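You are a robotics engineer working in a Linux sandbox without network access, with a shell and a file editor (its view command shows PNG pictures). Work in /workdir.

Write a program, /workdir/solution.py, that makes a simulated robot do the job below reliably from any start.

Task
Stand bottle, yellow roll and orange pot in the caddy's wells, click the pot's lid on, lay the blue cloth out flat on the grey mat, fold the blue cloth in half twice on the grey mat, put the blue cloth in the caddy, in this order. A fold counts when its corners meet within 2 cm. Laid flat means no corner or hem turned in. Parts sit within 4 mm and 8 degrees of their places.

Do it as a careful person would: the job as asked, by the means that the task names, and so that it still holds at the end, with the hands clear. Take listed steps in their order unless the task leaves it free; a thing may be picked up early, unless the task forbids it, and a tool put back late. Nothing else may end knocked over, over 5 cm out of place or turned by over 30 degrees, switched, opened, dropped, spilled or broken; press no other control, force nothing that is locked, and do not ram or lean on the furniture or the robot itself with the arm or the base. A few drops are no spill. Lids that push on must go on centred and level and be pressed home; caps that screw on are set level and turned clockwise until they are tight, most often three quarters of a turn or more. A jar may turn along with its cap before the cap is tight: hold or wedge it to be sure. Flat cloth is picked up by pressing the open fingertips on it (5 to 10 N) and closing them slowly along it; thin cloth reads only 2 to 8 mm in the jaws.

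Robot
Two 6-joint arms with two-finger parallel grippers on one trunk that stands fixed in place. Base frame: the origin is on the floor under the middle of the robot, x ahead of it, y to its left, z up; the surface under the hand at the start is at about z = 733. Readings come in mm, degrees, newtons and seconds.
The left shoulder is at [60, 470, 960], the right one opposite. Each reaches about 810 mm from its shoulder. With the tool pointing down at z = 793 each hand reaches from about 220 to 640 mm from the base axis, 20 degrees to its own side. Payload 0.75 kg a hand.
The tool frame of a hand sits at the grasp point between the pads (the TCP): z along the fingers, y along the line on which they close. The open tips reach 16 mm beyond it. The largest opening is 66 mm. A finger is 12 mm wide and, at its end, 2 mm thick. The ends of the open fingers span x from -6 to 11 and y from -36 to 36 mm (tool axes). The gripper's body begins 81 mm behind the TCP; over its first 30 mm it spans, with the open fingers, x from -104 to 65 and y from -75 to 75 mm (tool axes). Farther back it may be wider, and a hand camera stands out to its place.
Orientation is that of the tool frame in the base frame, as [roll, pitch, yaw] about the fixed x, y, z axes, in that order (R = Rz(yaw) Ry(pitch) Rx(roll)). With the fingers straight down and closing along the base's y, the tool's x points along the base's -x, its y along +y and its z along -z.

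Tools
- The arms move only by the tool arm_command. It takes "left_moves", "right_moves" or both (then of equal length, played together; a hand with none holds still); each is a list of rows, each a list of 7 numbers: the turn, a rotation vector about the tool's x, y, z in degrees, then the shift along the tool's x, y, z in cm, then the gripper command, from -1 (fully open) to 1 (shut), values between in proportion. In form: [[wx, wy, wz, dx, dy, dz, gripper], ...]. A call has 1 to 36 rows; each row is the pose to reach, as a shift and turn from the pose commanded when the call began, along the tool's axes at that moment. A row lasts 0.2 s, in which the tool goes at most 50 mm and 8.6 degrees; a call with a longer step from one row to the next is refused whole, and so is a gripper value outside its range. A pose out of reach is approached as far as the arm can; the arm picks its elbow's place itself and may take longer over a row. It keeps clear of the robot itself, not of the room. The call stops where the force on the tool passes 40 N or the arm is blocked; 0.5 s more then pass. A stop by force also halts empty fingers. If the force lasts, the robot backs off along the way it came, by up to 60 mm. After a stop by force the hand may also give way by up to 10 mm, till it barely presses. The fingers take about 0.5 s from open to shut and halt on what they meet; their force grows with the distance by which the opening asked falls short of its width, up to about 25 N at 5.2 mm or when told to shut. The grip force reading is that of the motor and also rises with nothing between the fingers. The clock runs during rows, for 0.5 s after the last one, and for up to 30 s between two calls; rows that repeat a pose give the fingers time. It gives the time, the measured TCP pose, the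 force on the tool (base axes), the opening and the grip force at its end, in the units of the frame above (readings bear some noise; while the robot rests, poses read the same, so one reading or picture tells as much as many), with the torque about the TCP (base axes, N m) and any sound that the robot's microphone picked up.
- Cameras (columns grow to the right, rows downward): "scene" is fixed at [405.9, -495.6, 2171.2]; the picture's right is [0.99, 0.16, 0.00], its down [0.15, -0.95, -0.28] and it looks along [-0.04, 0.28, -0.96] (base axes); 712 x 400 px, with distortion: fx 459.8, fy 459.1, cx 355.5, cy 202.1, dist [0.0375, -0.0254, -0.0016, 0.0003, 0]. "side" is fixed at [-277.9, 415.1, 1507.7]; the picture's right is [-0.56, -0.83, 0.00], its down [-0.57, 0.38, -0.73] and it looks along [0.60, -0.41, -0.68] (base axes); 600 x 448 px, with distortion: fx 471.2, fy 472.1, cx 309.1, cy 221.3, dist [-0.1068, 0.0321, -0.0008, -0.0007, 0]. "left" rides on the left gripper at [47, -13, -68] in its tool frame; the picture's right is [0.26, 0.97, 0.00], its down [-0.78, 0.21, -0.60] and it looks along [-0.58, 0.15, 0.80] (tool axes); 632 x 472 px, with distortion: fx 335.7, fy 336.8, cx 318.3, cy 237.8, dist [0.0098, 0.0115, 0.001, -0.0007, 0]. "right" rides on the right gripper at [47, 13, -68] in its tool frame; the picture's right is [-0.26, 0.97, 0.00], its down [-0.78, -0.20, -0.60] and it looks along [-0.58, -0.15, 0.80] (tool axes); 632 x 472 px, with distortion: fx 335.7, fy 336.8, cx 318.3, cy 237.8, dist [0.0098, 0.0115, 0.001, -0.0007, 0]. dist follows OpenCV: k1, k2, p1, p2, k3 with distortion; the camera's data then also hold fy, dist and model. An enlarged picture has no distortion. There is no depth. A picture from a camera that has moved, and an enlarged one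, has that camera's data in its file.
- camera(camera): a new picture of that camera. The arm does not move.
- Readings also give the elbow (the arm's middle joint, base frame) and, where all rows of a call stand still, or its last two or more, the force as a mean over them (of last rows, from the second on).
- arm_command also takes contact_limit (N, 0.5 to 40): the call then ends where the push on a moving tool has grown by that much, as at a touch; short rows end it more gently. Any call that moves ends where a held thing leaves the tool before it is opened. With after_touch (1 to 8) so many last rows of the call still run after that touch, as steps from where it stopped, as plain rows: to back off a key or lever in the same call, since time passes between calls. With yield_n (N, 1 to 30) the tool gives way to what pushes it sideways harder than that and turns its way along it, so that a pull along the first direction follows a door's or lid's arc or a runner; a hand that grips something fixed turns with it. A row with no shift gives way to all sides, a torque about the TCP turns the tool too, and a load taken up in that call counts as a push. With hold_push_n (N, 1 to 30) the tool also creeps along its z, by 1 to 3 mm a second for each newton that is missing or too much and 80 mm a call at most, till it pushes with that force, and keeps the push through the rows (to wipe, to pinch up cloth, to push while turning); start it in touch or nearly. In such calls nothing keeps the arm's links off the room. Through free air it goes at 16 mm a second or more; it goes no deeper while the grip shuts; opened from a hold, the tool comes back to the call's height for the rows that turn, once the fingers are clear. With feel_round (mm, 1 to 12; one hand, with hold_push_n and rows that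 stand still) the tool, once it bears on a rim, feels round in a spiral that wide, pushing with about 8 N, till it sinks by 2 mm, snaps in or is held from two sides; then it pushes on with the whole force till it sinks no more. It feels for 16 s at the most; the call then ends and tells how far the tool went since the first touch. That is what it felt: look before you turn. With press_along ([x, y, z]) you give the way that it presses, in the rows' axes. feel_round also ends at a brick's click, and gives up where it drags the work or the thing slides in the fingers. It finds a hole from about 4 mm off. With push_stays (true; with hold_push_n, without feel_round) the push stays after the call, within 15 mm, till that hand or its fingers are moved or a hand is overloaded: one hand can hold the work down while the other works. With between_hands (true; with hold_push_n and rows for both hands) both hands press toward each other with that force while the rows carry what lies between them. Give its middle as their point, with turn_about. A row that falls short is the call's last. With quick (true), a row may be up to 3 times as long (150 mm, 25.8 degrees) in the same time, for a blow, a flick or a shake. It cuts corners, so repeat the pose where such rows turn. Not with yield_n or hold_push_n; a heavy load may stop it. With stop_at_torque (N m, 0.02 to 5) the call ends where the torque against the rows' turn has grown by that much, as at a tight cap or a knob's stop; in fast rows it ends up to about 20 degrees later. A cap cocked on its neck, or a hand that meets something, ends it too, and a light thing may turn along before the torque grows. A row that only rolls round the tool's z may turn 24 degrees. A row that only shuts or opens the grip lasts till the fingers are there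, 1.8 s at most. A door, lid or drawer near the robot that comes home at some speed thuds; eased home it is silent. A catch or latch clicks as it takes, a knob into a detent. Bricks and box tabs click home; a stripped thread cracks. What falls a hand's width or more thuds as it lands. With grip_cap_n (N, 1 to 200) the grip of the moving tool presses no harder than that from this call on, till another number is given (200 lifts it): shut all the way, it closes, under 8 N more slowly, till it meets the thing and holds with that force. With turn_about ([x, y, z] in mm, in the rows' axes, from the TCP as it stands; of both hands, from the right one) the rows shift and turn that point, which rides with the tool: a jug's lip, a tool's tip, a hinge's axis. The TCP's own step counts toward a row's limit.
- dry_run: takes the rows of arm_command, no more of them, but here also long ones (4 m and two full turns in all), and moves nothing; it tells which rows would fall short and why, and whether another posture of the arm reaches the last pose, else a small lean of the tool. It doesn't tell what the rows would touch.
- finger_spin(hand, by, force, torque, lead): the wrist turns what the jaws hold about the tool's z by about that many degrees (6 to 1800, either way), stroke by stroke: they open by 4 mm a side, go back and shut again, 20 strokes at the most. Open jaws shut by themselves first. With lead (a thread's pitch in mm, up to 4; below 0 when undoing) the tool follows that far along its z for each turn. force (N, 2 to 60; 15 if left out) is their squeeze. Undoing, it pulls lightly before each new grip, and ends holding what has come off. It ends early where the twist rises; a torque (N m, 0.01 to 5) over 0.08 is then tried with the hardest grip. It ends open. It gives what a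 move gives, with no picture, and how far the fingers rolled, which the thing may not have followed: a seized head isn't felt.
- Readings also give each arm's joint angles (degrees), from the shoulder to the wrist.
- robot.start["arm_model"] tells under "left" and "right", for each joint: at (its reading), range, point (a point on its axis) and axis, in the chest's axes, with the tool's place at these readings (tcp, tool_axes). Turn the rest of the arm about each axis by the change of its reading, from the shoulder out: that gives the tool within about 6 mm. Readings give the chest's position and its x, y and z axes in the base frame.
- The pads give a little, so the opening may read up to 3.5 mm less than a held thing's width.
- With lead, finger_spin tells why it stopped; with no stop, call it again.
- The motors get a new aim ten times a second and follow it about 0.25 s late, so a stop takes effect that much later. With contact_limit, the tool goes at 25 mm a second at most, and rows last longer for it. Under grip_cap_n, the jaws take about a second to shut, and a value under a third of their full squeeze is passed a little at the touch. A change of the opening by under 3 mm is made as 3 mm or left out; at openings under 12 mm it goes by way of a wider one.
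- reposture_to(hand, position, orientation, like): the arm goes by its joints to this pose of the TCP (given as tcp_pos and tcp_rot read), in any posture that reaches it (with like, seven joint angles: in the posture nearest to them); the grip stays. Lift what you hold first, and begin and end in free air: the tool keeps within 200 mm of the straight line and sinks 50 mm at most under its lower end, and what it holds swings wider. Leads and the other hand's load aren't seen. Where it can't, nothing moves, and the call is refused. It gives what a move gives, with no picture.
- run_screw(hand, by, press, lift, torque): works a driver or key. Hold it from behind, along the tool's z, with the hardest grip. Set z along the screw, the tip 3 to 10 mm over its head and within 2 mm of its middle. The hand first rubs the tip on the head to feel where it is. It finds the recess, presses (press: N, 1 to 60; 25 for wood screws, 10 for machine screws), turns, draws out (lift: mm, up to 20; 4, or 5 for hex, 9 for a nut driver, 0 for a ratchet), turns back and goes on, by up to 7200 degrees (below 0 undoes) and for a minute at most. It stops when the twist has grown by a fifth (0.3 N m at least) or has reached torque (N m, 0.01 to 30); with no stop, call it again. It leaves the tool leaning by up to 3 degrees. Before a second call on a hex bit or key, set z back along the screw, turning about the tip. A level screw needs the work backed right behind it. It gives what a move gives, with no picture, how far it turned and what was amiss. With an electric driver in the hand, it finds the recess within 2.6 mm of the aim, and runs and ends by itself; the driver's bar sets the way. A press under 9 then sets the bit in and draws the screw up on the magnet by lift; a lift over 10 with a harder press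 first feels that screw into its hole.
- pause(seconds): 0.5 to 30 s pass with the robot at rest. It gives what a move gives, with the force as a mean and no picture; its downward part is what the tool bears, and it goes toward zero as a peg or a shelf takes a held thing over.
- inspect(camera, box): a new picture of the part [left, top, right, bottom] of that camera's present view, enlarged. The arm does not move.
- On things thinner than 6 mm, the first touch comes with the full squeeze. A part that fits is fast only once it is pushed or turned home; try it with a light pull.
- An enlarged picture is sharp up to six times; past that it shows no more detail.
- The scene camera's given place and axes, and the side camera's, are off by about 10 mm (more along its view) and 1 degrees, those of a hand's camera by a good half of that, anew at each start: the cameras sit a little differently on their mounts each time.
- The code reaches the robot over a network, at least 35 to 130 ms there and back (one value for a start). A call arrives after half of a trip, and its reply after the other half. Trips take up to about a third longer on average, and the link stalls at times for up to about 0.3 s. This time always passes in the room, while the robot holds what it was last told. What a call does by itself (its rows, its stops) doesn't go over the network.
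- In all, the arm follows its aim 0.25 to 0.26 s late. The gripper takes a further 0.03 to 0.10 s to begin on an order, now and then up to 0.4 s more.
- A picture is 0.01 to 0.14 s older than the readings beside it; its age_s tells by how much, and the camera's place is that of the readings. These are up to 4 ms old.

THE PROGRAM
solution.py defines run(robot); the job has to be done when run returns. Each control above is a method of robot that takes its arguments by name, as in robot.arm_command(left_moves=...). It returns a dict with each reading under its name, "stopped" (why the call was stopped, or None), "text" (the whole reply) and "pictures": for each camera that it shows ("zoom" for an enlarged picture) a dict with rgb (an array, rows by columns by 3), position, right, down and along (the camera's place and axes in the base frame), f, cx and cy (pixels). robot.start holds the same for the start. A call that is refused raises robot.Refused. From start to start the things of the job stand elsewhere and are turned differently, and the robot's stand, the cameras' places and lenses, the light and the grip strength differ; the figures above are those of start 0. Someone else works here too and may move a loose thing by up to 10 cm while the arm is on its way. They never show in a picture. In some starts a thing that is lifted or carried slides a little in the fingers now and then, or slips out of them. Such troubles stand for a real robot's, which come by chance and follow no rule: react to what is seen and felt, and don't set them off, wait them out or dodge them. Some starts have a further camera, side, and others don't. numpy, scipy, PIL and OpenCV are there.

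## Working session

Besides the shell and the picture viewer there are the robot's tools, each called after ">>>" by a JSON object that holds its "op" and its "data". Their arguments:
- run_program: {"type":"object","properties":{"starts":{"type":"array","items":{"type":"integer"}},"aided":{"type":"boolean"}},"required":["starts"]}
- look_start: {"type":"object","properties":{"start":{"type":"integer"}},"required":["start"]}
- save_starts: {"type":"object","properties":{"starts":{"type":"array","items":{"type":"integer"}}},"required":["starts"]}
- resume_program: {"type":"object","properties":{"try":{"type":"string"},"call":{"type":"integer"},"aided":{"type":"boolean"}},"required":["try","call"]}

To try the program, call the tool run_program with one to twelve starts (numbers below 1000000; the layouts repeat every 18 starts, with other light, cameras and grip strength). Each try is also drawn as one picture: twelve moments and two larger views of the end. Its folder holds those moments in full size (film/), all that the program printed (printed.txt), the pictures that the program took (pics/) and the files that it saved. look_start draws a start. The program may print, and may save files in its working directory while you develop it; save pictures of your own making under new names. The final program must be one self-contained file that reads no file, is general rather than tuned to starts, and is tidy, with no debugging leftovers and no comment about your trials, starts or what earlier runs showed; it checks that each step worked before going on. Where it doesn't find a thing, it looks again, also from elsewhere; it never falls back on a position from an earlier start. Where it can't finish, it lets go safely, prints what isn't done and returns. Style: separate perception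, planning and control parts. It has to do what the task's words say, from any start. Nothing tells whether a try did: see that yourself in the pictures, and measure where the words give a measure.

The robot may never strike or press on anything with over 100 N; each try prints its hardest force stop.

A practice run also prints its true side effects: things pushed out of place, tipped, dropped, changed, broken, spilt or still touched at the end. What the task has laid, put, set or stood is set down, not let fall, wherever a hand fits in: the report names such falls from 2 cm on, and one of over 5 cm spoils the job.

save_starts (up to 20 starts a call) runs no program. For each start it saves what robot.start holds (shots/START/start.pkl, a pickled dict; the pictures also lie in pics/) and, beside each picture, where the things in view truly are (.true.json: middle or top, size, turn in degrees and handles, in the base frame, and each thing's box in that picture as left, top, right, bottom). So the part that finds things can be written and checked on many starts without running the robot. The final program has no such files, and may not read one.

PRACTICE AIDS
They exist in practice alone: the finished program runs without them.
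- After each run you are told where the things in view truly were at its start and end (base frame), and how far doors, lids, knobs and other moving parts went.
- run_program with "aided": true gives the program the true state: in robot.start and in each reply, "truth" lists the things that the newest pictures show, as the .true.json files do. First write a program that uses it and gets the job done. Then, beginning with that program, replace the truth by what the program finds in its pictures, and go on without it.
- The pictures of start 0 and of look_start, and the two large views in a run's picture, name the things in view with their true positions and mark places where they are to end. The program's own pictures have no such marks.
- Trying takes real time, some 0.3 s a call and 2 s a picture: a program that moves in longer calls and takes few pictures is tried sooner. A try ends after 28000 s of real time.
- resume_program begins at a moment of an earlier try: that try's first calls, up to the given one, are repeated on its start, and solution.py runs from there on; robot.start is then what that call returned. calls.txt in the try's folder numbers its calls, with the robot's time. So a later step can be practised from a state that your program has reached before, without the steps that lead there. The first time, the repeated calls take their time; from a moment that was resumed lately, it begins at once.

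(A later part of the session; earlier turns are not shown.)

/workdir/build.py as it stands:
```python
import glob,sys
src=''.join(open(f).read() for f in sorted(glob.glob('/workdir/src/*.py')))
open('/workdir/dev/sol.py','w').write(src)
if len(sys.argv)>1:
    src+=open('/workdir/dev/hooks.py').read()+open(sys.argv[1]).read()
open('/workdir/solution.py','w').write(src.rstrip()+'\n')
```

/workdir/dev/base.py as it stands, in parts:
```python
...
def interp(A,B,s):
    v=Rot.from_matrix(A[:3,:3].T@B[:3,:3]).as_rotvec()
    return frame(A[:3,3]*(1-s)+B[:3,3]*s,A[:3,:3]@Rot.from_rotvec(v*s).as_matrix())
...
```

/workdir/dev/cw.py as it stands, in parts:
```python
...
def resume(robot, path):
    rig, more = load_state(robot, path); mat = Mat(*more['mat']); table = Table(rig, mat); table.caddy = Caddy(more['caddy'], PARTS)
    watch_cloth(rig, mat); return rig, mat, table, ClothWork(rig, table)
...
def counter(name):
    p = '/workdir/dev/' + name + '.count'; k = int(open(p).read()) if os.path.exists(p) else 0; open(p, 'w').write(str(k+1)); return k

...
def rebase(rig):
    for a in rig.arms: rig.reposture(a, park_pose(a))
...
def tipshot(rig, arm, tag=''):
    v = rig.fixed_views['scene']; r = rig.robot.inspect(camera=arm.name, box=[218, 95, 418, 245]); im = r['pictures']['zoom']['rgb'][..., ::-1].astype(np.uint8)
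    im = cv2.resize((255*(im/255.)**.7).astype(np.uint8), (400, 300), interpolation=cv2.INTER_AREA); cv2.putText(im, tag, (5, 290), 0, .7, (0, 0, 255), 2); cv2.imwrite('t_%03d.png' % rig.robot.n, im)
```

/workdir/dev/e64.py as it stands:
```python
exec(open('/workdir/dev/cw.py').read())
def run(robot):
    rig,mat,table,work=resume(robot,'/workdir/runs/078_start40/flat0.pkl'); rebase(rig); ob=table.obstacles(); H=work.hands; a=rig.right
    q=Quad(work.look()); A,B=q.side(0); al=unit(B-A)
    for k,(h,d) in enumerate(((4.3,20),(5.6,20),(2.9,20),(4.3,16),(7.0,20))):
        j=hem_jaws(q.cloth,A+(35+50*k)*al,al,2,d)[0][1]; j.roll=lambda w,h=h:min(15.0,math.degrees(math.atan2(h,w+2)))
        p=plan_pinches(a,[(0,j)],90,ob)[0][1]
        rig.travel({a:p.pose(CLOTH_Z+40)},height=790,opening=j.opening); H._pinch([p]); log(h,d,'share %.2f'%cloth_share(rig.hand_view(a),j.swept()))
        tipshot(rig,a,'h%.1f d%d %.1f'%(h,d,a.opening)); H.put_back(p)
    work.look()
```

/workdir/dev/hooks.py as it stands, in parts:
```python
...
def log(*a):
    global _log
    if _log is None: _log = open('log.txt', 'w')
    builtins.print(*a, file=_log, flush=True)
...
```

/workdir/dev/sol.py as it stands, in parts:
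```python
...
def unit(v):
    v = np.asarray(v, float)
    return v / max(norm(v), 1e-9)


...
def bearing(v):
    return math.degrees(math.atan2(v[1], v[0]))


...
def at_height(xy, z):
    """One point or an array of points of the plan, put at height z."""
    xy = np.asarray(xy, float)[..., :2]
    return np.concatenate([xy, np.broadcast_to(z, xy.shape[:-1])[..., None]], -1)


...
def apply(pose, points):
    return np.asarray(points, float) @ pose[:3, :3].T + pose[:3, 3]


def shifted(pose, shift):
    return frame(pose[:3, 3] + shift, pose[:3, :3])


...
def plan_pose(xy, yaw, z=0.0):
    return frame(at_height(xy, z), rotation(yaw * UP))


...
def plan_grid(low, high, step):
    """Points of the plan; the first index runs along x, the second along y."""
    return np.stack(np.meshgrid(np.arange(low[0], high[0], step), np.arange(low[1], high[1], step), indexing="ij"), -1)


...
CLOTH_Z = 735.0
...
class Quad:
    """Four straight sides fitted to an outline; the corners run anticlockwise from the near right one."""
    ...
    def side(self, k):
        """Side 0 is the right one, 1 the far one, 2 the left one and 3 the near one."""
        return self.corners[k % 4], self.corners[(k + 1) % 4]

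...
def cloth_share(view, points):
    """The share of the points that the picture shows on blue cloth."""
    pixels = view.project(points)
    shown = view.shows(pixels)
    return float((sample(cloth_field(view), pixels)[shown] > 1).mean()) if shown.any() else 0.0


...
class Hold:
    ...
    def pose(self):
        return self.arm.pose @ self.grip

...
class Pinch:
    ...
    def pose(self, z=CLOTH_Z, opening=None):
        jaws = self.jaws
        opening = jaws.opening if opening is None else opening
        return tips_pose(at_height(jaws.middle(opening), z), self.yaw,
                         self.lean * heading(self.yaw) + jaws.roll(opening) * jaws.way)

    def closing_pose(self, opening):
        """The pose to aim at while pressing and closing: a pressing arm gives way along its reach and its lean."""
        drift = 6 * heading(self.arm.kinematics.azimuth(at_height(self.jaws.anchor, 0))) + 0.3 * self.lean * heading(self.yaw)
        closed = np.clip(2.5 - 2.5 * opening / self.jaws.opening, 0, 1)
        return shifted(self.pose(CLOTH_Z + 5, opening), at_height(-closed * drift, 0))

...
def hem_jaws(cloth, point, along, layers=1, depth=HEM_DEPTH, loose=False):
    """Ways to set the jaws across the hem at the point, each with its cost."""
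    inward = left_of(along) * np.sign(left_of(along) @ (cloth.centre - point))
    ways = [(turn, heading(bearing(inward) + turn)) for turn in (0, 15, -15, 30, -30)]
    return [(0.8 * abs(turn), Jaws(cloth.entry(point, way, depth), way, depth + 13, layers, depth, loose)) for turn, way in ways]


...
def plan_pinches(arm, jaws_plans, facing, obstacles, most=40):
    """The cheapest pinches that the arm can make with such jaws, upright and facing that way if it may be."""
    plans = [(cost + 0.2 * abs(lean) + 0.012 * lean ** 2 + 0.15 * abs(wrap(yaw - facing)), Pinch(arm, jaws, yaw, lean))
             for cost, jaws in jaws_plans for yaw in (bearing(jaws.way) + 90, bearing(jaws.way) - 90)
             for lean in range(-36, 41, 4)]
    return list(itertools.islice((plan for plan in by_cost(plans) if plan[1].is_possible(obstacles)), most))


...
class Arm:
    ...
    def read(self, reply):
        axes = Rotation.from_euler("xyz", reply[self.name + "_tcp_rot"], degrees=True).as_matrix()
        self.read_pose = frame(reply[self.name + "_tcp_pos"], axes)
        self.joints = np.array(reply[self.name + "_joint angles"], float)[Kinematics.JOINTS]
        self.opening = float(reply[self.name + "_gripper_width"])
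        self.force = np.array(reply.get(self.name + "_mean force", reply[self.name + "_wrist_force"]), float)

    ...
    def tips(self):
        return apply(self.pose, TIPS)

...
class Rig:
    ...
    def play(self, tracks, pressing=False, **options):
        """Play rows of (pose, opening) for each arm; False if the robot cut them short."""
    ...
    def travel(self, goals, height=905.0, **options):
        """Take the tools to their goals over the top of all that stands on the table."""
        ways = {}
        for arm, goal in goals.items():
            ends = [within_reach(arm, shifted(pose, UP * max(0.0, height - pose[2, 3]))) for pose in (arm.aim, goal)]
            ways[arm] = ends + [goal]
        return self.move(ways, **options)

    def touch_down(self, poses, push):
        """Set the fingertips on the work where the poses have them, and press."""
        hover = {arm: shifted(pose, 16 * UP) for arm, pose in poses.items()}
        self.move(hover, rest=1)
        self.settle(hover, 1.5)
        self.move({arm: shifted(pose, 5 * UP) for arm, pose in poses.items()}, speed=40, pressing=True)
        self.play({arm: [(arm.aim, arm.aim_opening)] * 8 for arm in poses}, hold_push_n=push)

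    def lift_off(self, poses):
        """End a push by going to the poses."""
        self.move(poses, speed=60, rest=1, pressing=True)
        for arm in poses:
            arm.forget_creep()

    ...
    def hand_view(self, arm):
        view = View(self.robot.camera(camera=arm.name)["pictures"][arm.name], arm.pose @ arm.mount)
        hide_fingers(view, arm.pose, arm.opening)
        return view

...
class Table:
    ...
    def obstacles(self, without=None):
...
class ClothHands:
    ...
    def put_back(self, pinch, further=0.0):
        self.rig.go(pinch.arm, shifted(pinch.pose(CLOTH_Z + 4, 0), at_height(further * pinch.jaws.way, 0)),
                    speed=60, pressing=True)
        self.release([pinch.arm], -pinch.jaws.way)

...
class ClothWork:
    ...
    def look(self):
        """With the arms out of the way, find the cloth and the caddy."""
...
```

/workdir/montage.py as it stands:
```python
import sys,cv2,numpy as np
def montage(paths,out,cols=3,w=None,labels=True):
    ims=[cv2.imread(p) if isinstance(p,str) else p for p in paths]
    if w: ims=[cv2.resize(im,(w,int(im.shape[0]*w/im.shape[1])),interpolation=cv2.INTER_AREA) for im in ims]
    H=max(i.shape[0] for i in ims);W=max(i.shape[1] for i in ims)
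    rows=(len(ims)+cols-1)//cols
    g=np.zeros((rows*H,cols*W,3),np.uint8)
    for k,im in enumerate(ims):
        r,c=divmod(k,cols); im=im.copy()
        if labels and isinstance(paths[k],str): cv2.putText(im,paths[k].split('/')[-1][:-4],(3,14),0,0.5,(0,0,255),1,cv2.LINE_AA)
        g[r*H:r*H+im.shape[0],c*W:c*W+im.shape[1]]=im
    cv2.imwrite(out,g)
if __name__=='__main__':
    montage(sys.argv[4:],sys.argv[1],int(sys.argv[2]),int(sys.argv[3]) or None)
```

View /workdir/pics/m.png

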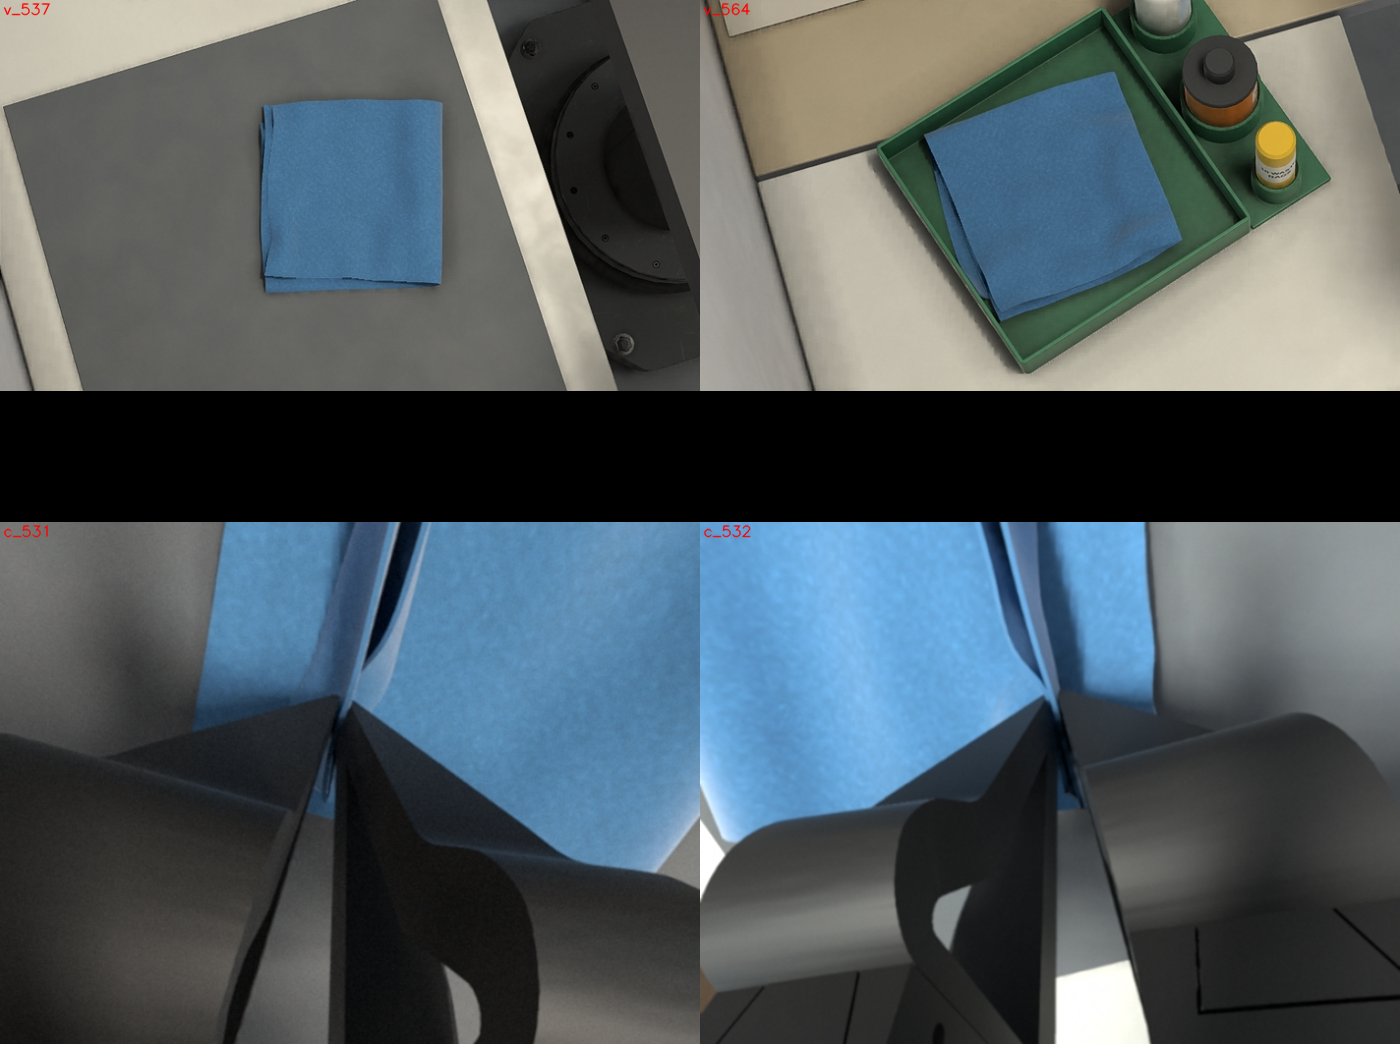

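```bash
cd /workdir; grep -h -E '\.stow|saved' runs/078_start43/log.txt runs/078_start45/log.txt; cat src/40_planning.py | sed -n 1,193p
```

```text
     .stow 121 bottle 218
     .stow 199 roll 309
     .stow 290 pot 428
     .stow 383 lid 563
saved heap0 at call 383 real 563
saved flat0 at call 474 real 903
saved folded537 at call 537 real 1056
     .stow 570 bottle 1175
     .stow 570 roll 1175
     .stow 570 pot 1175
     .stow 570 lid 1175
     .stow 225 bottle 350
     .stow 310 roll 491
     .stow 387 pot 602
     .stow 461 lid 726
saved heap0 at call 461 real 726
saved flat0 at call 583 real 1074
# =============================================================================
# Planning: room for the hands
# =============================================================================

WALL_BEYOND_MAT = 35.0
# The gripper's rail, the box on its front, its camera and the wrist, in tool axes.
HAND_BOXES = np.array([((-32, 32), (-75, 75), (-115, -78)), ((-126, -32), (-32, 32), (-150, -90)),
                       ((32, 73), (-30, 30), (-100, -56)), ((-45, 45), (-45, 45), (-230, -111))], float)
HAND_BODY = np.concatenate([box_points(*box, 30) for box in HAND_BOXES])


def finger_points(opening):
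    return np.array([[x, side * (opening / 2 + y), z] for side in (1, -1)
                     for z, x0, x1, y0, y1 in FINGER_SECTIONS for x in (x0, x1) for y in (y0, y1)])


def room_between(poses):
    """The gap between the bodies of two hands."""
    if len(poses) < 2:
        return np.inf
    points = np.concatenate([apply(inverse(a) @ b, HAND_BODY) for a, b in itertools.permutations(poses)])[:, None]
    return np.linalg.norm(points - np.clip(points, HAND_BOXES[..., 0], HAND_BOXES[..., 1]), axis=2).min()


def trunk_clearance(pose):
    """How far the hand is in front of the room that the robot keeps round its stand."""
    body = apply(pose, HAND_BODY)
    return (body[:, 0] - 185 + 0.8 * np.maximum(body[:, 2] - 860, 0)).min()


class Obstacles:
    """What stands on the table, as upright posts (x, y, radius, top), and the wall behind it."""

    def __init__(self, mat, posts=()):
        self.mat, self.posts = mat, np.array([(0, 0, 0, 0), *posts], float)

    def clearance(self, points):
        beside = np.linalg.norm(points[:, None, :2] - self.posts[:, :2], axis=2) - self.posts[:, 2]
        return min(np.maximum(beside, points[:, 2:] - self.posts[:, 3]).min(), self.wall_clearance(points))

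    def wall_clearance(self, points):
        return MAT_SIDE / 2 + WALL_BEYOND_MAT - self.mat.local(points)[:, 0].max()

    def hand_clearance(self, pose, opening):
        body = apply(pose, HAND_BODY)
        return min(self.clearance(np.concatenate([body, apply(pose, finger_points(opening))])),
                   body[:, 2].min() - MAT_Z)

    def top(self, xy, radius):
        """The highest thing within the radius of each point of the plan."""
        near = np.linalg.norm(xy[..., None, :] - self.posts[:, :2], axis=-1) < self.posts[:, 2] + radius
        return np.where(near, self.posts[:, 3], MAT_Z).max(-1, initial=MAT_Z)

    def low_way(self, start, goal, radius, leg=45.0):
        """Stops on a way from start to goal that passes over as little as it can, at the heights to clear."""
        share = np.linspace(0, 1, 17)[:, None]
        vias = np.concatenate([[[(start + goal[:2]) / 2]], plan_grid((270, -460), (620, 470), 25).reshape(-1, 1, 2)])
        ways = np.concatenate([start + share[:-1] * (vias - start), vias + share * (goal[:2] - vias)], 1)
        steps = np.linalg.norm(np.diff(ways, axis=1, prepend=ways[:, :1]), axis=2)
        ends = np.minimum(np.linalg.norm(ways - start, axis=2), np.linalg.norm(ways - goal[:2], axis=2))
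        tops = np.array([self.top(way, radius + np.minimum(3 + 0.5 * end, 22)[:, None]) for way, end in zip(ways, ends)])
        best = (steps * (1 + (tops - MAT_Z) / 6)).sum(1).argmin()
        gone, tops = np.cumsum(steps[best]), tops[best]
        tops[-1] = max(tops[-1], goal[2])
        stops = np.linspace(0, gone[-1], 2 + int(gone[-1] / leg))
        return np.array([[*(np.interp(stop, gone, ways[best, :, k]) for k in (0, 1)),
                          tops[np.abs(gone - stop) < stops[1] + 5].max()] for stop in stops])

    def free_spot(self, near, radius):
        """The nearest place of the plan where a part stands clear of all else, wholly on the mat or wholly off it."""
        spots = (near + plan_grid((-200, -200), (201, 201), 8)).reshape(-1, 2)
        local = self.mat.local(spots)
        free = (self.top(spots, radius + 30) == MAT_Z) & (np.abs(np.abs(local).max(1) - MAT_SIDE / 2) > radius + 4)
        free &= (spots[:, 0] > 275) & (local[:, 0] < 120) & (np.abs(local[:, 1]) < 430)
        return spots[(np.linalg.norm(spots - near, axis=1) + 1000 * ~free).argmin()]

    def raised(self, pose, opening, room=8.0):
        """The hand's pose, lifted till the hand clears what stands on the table."""
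        wanted = min(room, self.hand_clearance(shifted(pose, 150 * UP), opening) - 0.1)
        while self.hand_clearance(pose, opening) < wanted:
            pose = shifted(pose, 5 * UP)
        return pose


def within_reach(arm, pose, slack=8.0):
    """The pose, drawn towards the shoulder if the arm is too short for it."""
    lack = slack - arm.kinematics.slack(pose)
    return shifted(pose, -max(lack, 0.0) * unit(arm.kinematics.shoulder_to_wrist(pose)))


# =============================================================================
# Planning: taking and placing the round parts
# =============================================================================

def part_opening(part):
    return min(part.grip_width + 24.0, FULL_OPENING)


def grasp_pose(part, pose, yaw, lean):
    """The hand's pose on the part, leaning by so many degrees along its yaw."""
    hand = hand_pose(apply(pose, part.grip_height * UP), yaw, lean * heading(yaw))
    return shifted(hand, -hand[:3, :3] @ PADS)


def best_yaw(arm, part, foot, lean, obstacles, opening, facing):
    """The cost and the yaw of the roomiest hold on the part standing at foot."""
    azimuth, best = arm.kinematics.azimuth(foot), (np.inf, None)
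    for yaw in azimuth + np.arange(-150.0, 151.0, 10.0):
        pose = grasp_pose(part, frame(foot), yaw, lean)
        if arm.kinematics.reaches(pose) and arm.kinematics.reaches(shifted(pose, 40 * UP), 4):
            room = obstacles.hand_clearance(pose, opening)
            cost = 0.4 * max(0.0, 17 - room) ** 2 + 0.03 * abs(yaw - azimuth) + 0.08 * abs(wrap(yaw - facing))
            if room > 2 and cost < best[0]:
                best = (cost, yaw)
    return best


def plan_transfer(arm, part, foot, goal, obstacles, facing=None):
    """The hand's yaw for taking the part, its lean, and its yaw at the goal; None if the arm can't do it."""
    best, broadside = (np.inf, None), bearing(goal - foot) + 90
    for lean in (0, 6, 12, 18, 25, 32):
        if lean < best[0]:
            taking = best_yaw(arm, part, foot, lean, obstacles, part_opening(part), broadside)
            placing = best_yaw(arm, part, goal, lean, obstacles, part.grip_width + 10,
                               broadside if facing is None else facing)
            if lean + taking[0] + placing[0] < best[0]:
                best = (lean + taking[0] + placing[0], (taking[1], lean, placing[1]))
    return best[1]


def plan_righting(arm, part, pose, obstacles):
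    """Yaw and lean for taking a lying part, half way to the lean that will stand it up; None if the arm can't."""
    along = bearing(pose[:2, 2])
    for yaw, lean in ((along, -38), (along + 180, 38), (along, -28), (along + 180, 28)):
        hand = grasp_pose(part, pose, yaw, lean)
        if arm.kinematics.reaches(hand) and obstacles.hand_clearance(hand, part_opening(part)) > 0:
            return yaw, lean, None
    return None


def relay_spot(mat, obstacles):
    """A free place on the mat that both arms reach."""
    spots = np.array([mat.point(x, y) for x, y in plan_grid((-140, -140), (0, 141), 10).reshape(-1, 2)])
    spots = spots[obstacles.top(spots, 75) == MAT_Z]
    if not len(spots):
        raise Failure("there is no room on the mat to pass a part from hand to hand")
    return at_height(spots[np.linalg.norm(spots - [335, 0], axis=1).argmin()], MAT_Z)


class Hold:
    """A part in a hand."""

    def __init__(self, arm, part, pose):
        self.arm, self.part, self.grip = arm, part, inverse(arm.pose) @ pose
        self.first_grip = self.grip

    @property
    def pose(self):
        return self.arm.pose @ self.grip

    @property
    def foot(self):
        return self.pose[:3, 3]

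    @property
    def lost(self):
        return self.arm.opening < 0.4 * self.part.grip_width

    @property
    def loose(self):
        """Whether the part has slid or swung too far to be trusted."""
        swung = math.degrees(math.acos(min(1.0, self.grip[:3, 2] @ self.first_grip[:3, 2])))
        at_pads = [apply(inverse(grip), PADS) for grip in (self.grip, self.first_grip)]
        return swung > 12 or norm(at_pads[0][:2]) > 6 or abs(at_pads[0][2] - at_pads[1][2]) > 8

    def hand_for(self, foot, yaw):
        """The hand's pose that has the part upright with its foot at the point."""
        axes = hand_pose(foot, yaw)[:3, :3]
        axes = swing(axes @ self.grip[:3, 2], UP) @ axes
        return frame(foot - axes @ self.grip[:3, 3], axes)


def righting_yaw(hold, spot, obstacles):
    """The yaw nearest to the present one at which the hand can stand its part on the spot."""
    arm = hold.arm
    now = yaw_and_lean(arm.aim)[0]
    for turn in sorted(range(-180, 180, 10), key=abs):
        pose = hold.hand_for(spot, now + turn)
        if arm.kinematics.reaches(pose) and obstacles.hand_clearance(pose, arm.opening + 20) > 4:
            return now + turn
    return now
```

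```bash
cd /workdir; grep -l grip_cap dev/*.py | head; cat > dev/e65.py <<'E'
exec(open('/workdir/dev/cw.py').read())
def sched(j,h0,h1,a=1,b=8):
    j.roll=lambda w:min(13.0,math.degrees(math.atan2(np.interp(j.depth-w,(a,b),(h0,h1)),w+2)))
def my_pinch(rig,p,end,press=8.0,rep=2):
    a=p.arm; rig.play({a:[(a.aim,p.jaws.opening)]}); rig.touch_down({a:p.pose()},press)
    n=int((a.opening-end)/3.05); ws=np.linspace(a.opening,end,n+1)
    tr=[]
    for w0,w1 in zip(ws,ws[1:]): tr+=[(p.closing_pose(w1),w0)]+[(p.closing_pose(w1),w1)]*(rep-1) if rep>1 else [(p.closing_pose(w1),w1)]
    rig.play({a:tr},hold_push_n=press); t=a.tips.copy()
    rig.lift_off({a:shifted(p.pose(CLOTH_Z+42,0),at_height(22*p.jaws.way,0))}); return t
def run(robot):
    rig,mat,table,work=resume(robot,'/workdir/runs/078_start40/flat0.pkl'); rebase(rig); ob=table.obstacles(); H=work.hands; a=rig.right
    q=Quad(work.look()); A,B=q.side(0); al=unit(B-A); v=counter('e65')%3
    sets=[((4.3,1.5,16,0),(4.3,1.5,20,0),(5.5,1.0,16,0),(4.3,1.5,16,1.5),(2.9,2.9,16,1.5)),
          ((5.5,1.0,20,1.5),(3.5,0.0,16,0),(2.0,2.0,20,0),(4.3,-2,18,1.0),(4.3,1.5,14,1.0)),
          ((4.3,0.0,24,2.0),(5.5,-2,16,2.0),(3.5,1.5,18,0),(4.3,1.5,18,1.0),(1.0,1.0,18,0))][v]
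    for k,(h0,h1,d,end) in enumerate(sets):
        j=hem_jaws(q.cloth,A+(25+52*k)*al,al,2,d)[0][1]; j.opening=d+9; sched(j,h0,h1)
        p=plan_pinches(a,[(0,j)],90,ob)[0][1]
        rig.travel({a:p.pose(CLOTH_Z+40)},height=790,opening=j.opening); t=my_pinch(rig,p,end)
        pts=apply(plan_pose(j.anchor,bearing(j.way),CLOTH_Z),at_height(plan_grid((-8,-22),(10,22),1.).reshape(-1,2),0))
        log(h0,h1,d,end,'lean',p.lean,'open',a.opening,'gf',rig.reply['right_grasp_force'],'tips',(t-at_height(j.anchor,CLOTH_Z)),'share %.2f'%cloth_share(rig.hand_view(a),pts))
        tipshot(rig,a,'h%.1f>%.1f d%d e%.1f: %.1f'%(h0,h1,d,end,a.opening)); H.put_back(p)
    work.look()
E
python3 build.py dev/e65.py; rm -f dev/e65.count
```

```text
(no output)
```

>>> {"op": "resume_program", "data": {"try": "078_start40", "call": 528, "aided": true}}

```text
start 40: the program ran to its end; ended at 727 s after 72 calls; force stops 0; side effects: none; picture: runs/086_start40/film.png
truly, at the start (base frame, mm): caddy middle [445.0, -421.0, 745.0], turned 124.0 degrees; small cleaner bottle middle [378.0, 152.0, 782.0], turned -74.0 degrees; bag roll middle [413.0, 332.0, 772.0], turned -99.0 degrees; shard pot middle [305.0, 357.0, 760.0], turned 19.0 degrees; shard pot lid middle [272.0, 181.0, 743.0], turned -93.0 degrees; blue cloth middle [563.0, 232.0, 749.0], its own corners [[578.0, 329.0, 731.0], [577.0, 238.0, 731.0], [502.0, 91.0, 734.0], [646.0, 225.0, 732.0]], 27% lying open; grey mat top [425.0, -71.0, 733.0], turned -90.0 degrees; caddy top [474.0, -402.0, 734.0], turned 124.0 degrees
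truly, at the end (base frame, mm): caddy middle [445.0, -421.0, 745.0], turned 124.0 degrees; small cleaner bottle middle [403.0, -535.0, 786.0], turned -1.0 degrees; bag roll middle [320.0, -411.0, 776.0], turned -117.0 degrees; shard pot middle [360.0, -471.0, 764.0], turned -17.0 degrees; shard pot lid middle [360.0, -471.0, 801.0], turned -71.0 degrees; blue cloth middle [442.0, -26.0, 735.0], its own corners [[283.0, -61.0, 734.0], [567.0, -130.0, 734.0], [569.0, -128.0, 739.0], [283.0, -59.0, 735.0]], 51% lying open; grey mat top [425.0, -71.0, 733.0], turned -90.0 degrees; caddy top [474.0, -401.0, 734.0], turned 124.0 degrees
```

```bash
cd /workdir; cat runs/086_start40/log.txt | cut -c1-200; python3 montage.py pics/m.png 3 400 runs/086_start40/t_*.png $(ls runs/086_start40/a_*.png | tail -1)
```

```text
LOOK 493 0.51 spread 0.51 diam 331
     .cloth_share 0.63
4.3 1.5 16 0 lean 0 open 1.5 gf 33.2 tips [ 2.9  1.9 -0. ] share 0.63
     .cloth_share 0.00
4.3 1.5 20 0 lean 0 open 0.8 gf 33.4 tips [ 1.9  1.5 -0.4] share 0.00
   [text] 526 ['stopped in row 13 (right hand): the held thing left the tool; the commanded pose is now the measured one']
     .cloth_share 0.87
5.5 1.0 16 0 lean 0 open 0.0 gf 23.8 tips [ 0.3 -0.4 -0.3] share 0.87
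     .cloth_share 1.00
4.3 1.5 16 1.5 lean 0 open 1.9 gf 0.0 tips [ 1.9 -0.7  0.2] share 1.00
     .cloth_share 1.00
2.9 2.9 16 1.5 lean -4 open 2.3 gf 0.0 tips [ 4.6 -0.2  1.8] share 1.00
LOOK 559 0.51 spread 0.51 diam 330
```

View /workdir/pics/m.png

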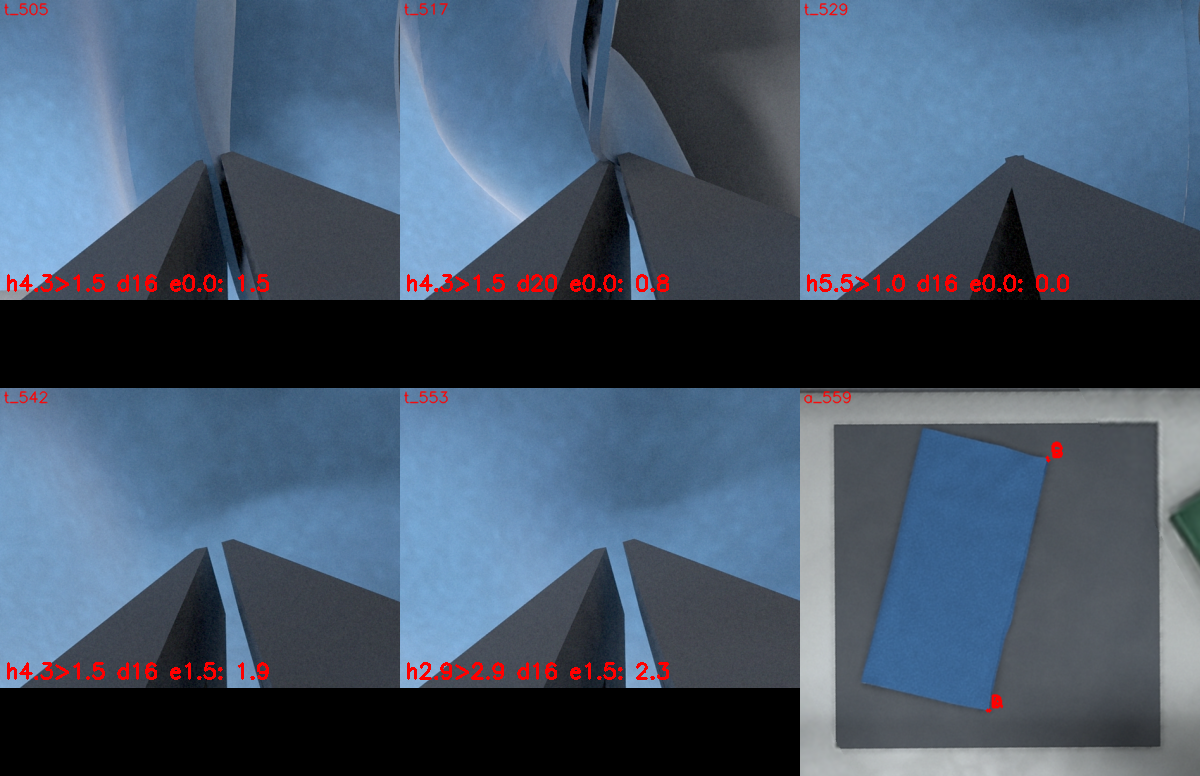

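```bash
cd /workdir; for s in 37 38 40 42 44 45 46; do echo "== $s"; sed -n '/saved flat0/,$p' runs/078_start$s/log.txt | grep -v -E 'saved|spread 0.[0-4][0-9] diam (32|18|19)' | head -16 | sed -e 's/len \[.*gaps/gaps/' | cut -c1-190; done
```

```text
== 37
end 0
     ._pinch l1 y-89 l0 -> 1.4 [-1.  1. 18.] r1 y90 l4 -> 1.8 [-2.  0. 16.]
LOOK 449 0.73 spread 0.38 diam 317 gaps [252. 397. 293. 293. 376. 253.] [[260, -114, 868], [473, -95, 736], [466, 197, 737], [259, 178, 881]]
     aim [[-0.0, 0.0], [5.0, -1.0]]
     ._follow 452 [[1.5, -0.5], [0.0, 0.5]] [0. 0.]
     ._follow 455 [[-3.5, 2.0], [0.0, 0.0]] [0. 0.]
LOOK 460 0.52 spread 0.51 diam 333 gaps [ 17. 303. 288. 294. 280.  21.] [[460, -104, 735], [474, -95, 736], [467, 198, 736], [461, 183, 749]]
LOOK 470 0.51 spread 0.51 diam 331 gaps [ 15. 300. 285. 291. 277.  20.] [[611, 67, 734], [602, 79, 736], [311, 66, 737], [326, 61, 750]]
     ._pinch l2 y92 l-12 -> 3.2 [-2. -1. 11.] r2 y-87 l-20 -> 2.9 [ 0.  2. 15.]
     .cloth_share 0.00
     aim [[-17.0, 13.0], [1.0, 17.0]]
     ._follow 484 [[-1.5, 4.0], [-1.0, 0.0]] [0. 0.]
     ._follow 487 [[2.0, 0.0], [1.5, 0.0]] [0. 0.]
LOOK 492 0.27 spread 0.25 diam 203 gaps [ 3. 25.  8. 23.  7. 28.] [[450, 84, 735], [448, 86, 734], [427, 89, 743], [453, 91, 734]]
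     .is_folded REJECTED
492 The cloth is not neatly folded; spreading it again
== 38
end 1
     ._pinch l1 y-90 l0 -> 1.9 [-1. -0. 18.] r1 y89 l4 -> 1.4 [-2.  1. 14.]
LOOK 498 0.72 spread 0.37 diam 311 gaps [286. 375. 256. 243. 377. 277.] [[472, -80, 736], [461, 205, 739], [264, 196, 881], [262, -80, 882]]
     aim [[-10.0, 14.0], [4.0, 20.0]]
     ._follow 501 [[5.5, -0.5], [-6.0, -2.5]] [0. 0.]
     ._follow 504 [[0.0, 0.0], [8.5, 1.0]] [0. 0.]
     ._follow 508 [[5.5, 0.5], [2.0, -2.5]] [2.5 2.5]
     ._follow 511 [[0.0, 0.0], [10.0, 2.5]] [2.5 2.5]
     ._follow 515 [[5.0, 2.5], [0.0, -3.0]] [5.5 5.5]
     ._follow 518 [[0.0, 0.0], [-10.0, 4.0]] [5.5 5.5]
LOOK 523 0.5 spread 0.51 diam 330 gaps [289. 299.  16.  12. 279. 289.] [[481, -77, 736], [482, 211, 738], [475, 221, 737], [478, -67, 748]]
     .is_folded REJECTED
523 The cloth is not neatly folded; spreading it again
Traceback (most recent call last):
  File "solution.py", line 2786, in pack
    try: pc(*a)
== 40
end 1
   [text] 496 ['stopped in row 4 (left hand): the held thing left the tool; the commanded pose is now the measured one']
     ._pinch l1 y-89 l0 -> 0.0 [-2.  1. 10.] r1 y90 l4 -> 0.4 [-3. -0. 18.]
     ._pinch l1 y-89 l0 -> 1.5 [-2.  0. 10.] r1 y90 l4 -> 1.9 [-0.  3. 21.]
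LOOK 505 0.69 spread 0.35 diam 311 gaps [296. 387. 248. 241. 381. 296.] [[442, -220, 734], [438, 75, 741], [243, 75, 882], [247, -220, 888]]
     aim [[-10.0, 9.0], [-8.0, 5.0]]
     ._follow 508 [[-1.5, -0.5], [-2.0, -1.0]] [0. 0.]
     ._follow 511 [[-0.5, 0.0], [0.0, -0.5]] [0. 0.]
LOOK 516 0.52 spread 0.51 diam 329 gaps [296. 298.   5.   7. 291. 293.] [[442, -220, 734], [440, 75, 734], [436, 77, 739], [443, -215, 735]]
LOOK 528 0.51 spread 0.51 diam 331 gaps [297. 297.   5.   6. 291. 292.] [[293, -66, 734], [589, -83, 734], [590, -80, 739], [298, -68, 735]]
     ._pinch l2 y86 l-8 -> 1.5 [ 3. -1. 14.] r2 y-93 l-20 -> 4.9 [ 1.  5. 11.]
     .cloth_share 0.00
LOOK 542 0.34 spread 0.17 diam 179 gaps [233. 231.   5.   6. 236. 234.] [[241, -60, 873], [426, -89, 734], [427, -86, 739], [240, -61, 878]]
     aim [[-16.0, -13.0], [-18.0, -13.0]]
     ._follow 545 [[-3.0, 3.0], [0.0, 0.0]] [0. 0.]
     ._follow 548 [[3.0, 0.0], [2.5, 0.0]] [0. 0.]
== 42
end 1
     ._pinch l1 y-89 l0 -> 1.8 [-1. -1. 17.] r1 y90 l0 -> 1.8 [-2. -1. 13.]
LOOK 539 0.73 spread 0.40 diam 317 gaps [259. 395. 290. 294. 381. 251.] [[251, 212, 868], [473, 205, 734], [468, -88, 735], [264, -76, 881]]
     aim [[7.0, 2.0], [0.0, 2.0]]
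     ._follow 542 [[-0.5, 0.5], [0.0, -0.5]] [0. 0.]
     ._follow 545 [[0.0, 0.0], [5.0, 4.5]] [0. 0.]
LOOK 550 0.53 spread 0.51 diam 329 gaps [ 22. 300. 287. 291. 278.  15.] [[460, 212, 744], [477, 203, 734], [475, -87, 734], [475, -74, 742]]
LOOK 560 0.52 spread 0.51 diam 331 gaps [ 21. 304. 291. 295. 282.  14.] [[616, -65, 743], [606, -81, 734], [312, -57, 734], [325, -57, 740]]
     ._pinch l2 y87 l-16 -> 2.6 [ 0. -0. 13.] r2 y-92 l-16 -> 2.9 [-2.  4. 10.]
     .cloth_share 0.00
     aim [[-10.0, -31.0], [-17.0, -29.0]]
     ._follow 573 [[-4.0, 0.0], [-1.5, 1.0]] [0. 0.]
     ._follow 576 [[-0.5, 0.0], [1.0, 0.0]] [0. 0.]
LOOK 581 0.27 spread 0.26 diam 205 gaps [15. 17. 17. 16. 13.  8.] [[449, -88, 741], [441, -99, 734], [443, -101, 750], [447, -105, 744]]
     .is_folded REJECTED
581 The cloth is not neatly folded; spreading it again
== 44
end 1
     ._pinch l1 y-90 l4 -> 1.8 [-2. -1. 16.] r1 y89 l4 -> 1.8 [-3. -0. 13.]
LOOK 477 0.71 spread 0.39 diam 314 gaps [290. 392. 251. 254. 380. 294.] [[469, -97, 735], [477, 191, 737], [265, 205, 877], [265, -88, 881]]
     aim [[5.0, 3.0], [1.0, 7.0]]
     ._follow 480 [[2.0, -1.0], [-0.5, 2.0]] [0. 0.]
     ._follow 483 [[13.0, -4.5], [-1.5, 0.0]] [0. 0.]
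     ._follow 487 [[0.0, 1.0], [-1.0, 3.5]] [3.4 3.4]
     ._follow 490 [[9.0, -4.0], [-4.5, 2.5]] [3.4 3.4]
491 The cloth is not neatly folded; spreading it again
Traceback (most recent call last):
  File "solution.py", line 2786, in pack
    try: pc(*a)
         ~~^^^^
  File "solution.py", line 2633, in pack_caddy
    ClothWork(rig, table).pack()
    ~~~~~~~~~~~~~~~~~~~~~~~~~~^^
== 45
end 1
     ._pinch l1 y-93 l4 -> 1.8 [-1. -1. 19.] r1 y86 l4 -> 1.8 [-1. -1. 14.]
LOOK 593 0.71 spread 0.40 diam 318 gaps [293. 384. 248. 249. 375. 282.] [[449, -94, 736], [465, 198, 734], [266, 209, 883], [250, -71, 882]]
     aim [[-0.0, 4.0], [2.0, 8.0]]
     ._follow 596 [[-4.5, -4.5], [-4.0, -1.0]] [0. 0.]
     ._follow 599 [[0.0, 0.5], [3.0, -0.5]] [0. 0.]
LOOK 604 0.51 spread 0.50 diam 328 gaps [293. 299.  21.   8. 277. 283.] [[455, -93, 735], [467, 199, 734], [464, 205, 738], [468, -77, 734]]
     .is_folded REJECTED
604 The cloth is not neatly folded; spreading it again
Traceback (most recent call last):
  File "solution.py", line 2786, in pack
    try: pc(*a)
         ~~^^^^
  File "solution.py", line 2633, in pack_caddy
    ClothWork(rig, table).pack()
    ~~~~~~~~~~~~~~~~~~~~~~~~~~^^
== 46
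end 0
     ._pinch l1 y-91 l0 -> 1.8 [-2.  3. 15.] r1 y88 l4 -> 1.8 [-2.  1. 18.]
LOOK 538 0.71 spread 0.37 diam 312 gaps [294. 383. 247. 251. 386. 291.] [[249, 118, 877], [244, -175, 889], [443, -179, 736], [450, 111, 734]]
     aim [[-6.0, -11.0], [-7.0, -7.0]]
     ._follow 541 [[-5.0, -1.5], [3.5, -1.0]] [0. 0.]
     ._follow 544 [[0.5, -1.0], [5.5, -0.5]] [0. 0.]
LOOK 549 0.53 spread 0.51 diam 329 gaps [291. 283.   8.  12. 298. 290.] [[444, 102, 737], [442, -188, 736], [451, -180, 737], [447, 109, 734]]
LOOK 563 0.52 spread 0.51 diam 331 gaps [293. 286.   8.  12. 300. 293.] [[304, 54, 736], [597, 69, 736], [589, 78, 737], [297, 57, 734]]
     ._pinch l2 y94 l-12 -> 2.3 [-2. -1. 13.] r2 y-85 l-16 -> 6.2 [ 1.  3. 19.]
     .cloth_share 0.45
     ._pinch l2 y94 l-12 -> 2.3 [ 1. -1. 13.]
     .cloth_share 0.31
     ._pinch l2 y94 l-12 -> 2.3 [ 1. -0. 13.]
     .cloth_share 0.16
LOOK 597 0.34 spread 0.17 diam 177 gaps [236. 235.  11.   4. 239. 238.] [[242, 42, 885], [425, 61, 737], [423, 64, 736], [239, 52, 887]]
     aim [[-20.0, -3.0], [-14.0, -4.0]]
```

```bash
cd /workdir; cat dev/crop.py; python3 dev/crop.py 4 400 078_37:460 078_42:550 078_38:523 078_45:604 078_37:492 078_42:581 078_46:549 078_43:498
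```

```text
# crop.py cols width RUN_S:NNN ... : cloth crops of a_ pictures
import sys,cv2,numpy as np
sys.path.insert(0,'/workdir')
from montage import montage
ims=[]
for a in sys.argv[3:]:
    r,ns=a.split(':'); r=r.replace('_','_start')
    for n in ns.split(','):
        im=cv2.imread('/workdir/runs/%s/a_%s.png'%(r,n)); f=im.astype(int); b=((f[...,0]-f[...,2]>45)&(f[...,0]-f[...,1]>18)).astype(np.uint8); b=cv2.erode(b,np.ones((7,7)))
        k,lab,st,_=cv2.connectedComponentsWithStats(b); ys,xs=np.nonzero(lab==1+st[1:,4].argmax())
        q=int(max(np.ptp(ys),np.ptp(xs))/2+28); im=cv2.getRectSubPix(im,(2*q,2*q),((xs.min()+xs.max())/2,(ys.min()+ys.max())/2)); im=cv2.resize(im,(400,400),interpolation=cv2.INTER_CUBIC)
        cv2.putText(im,'%s:%s'%(r[9:],n),(150,200),0,.7,(255,255,255),2); ims.append(im)
montage(ims,'/workdir/pics/m.png',int(sys.argv[1]),int(sys.argv[2]))
```

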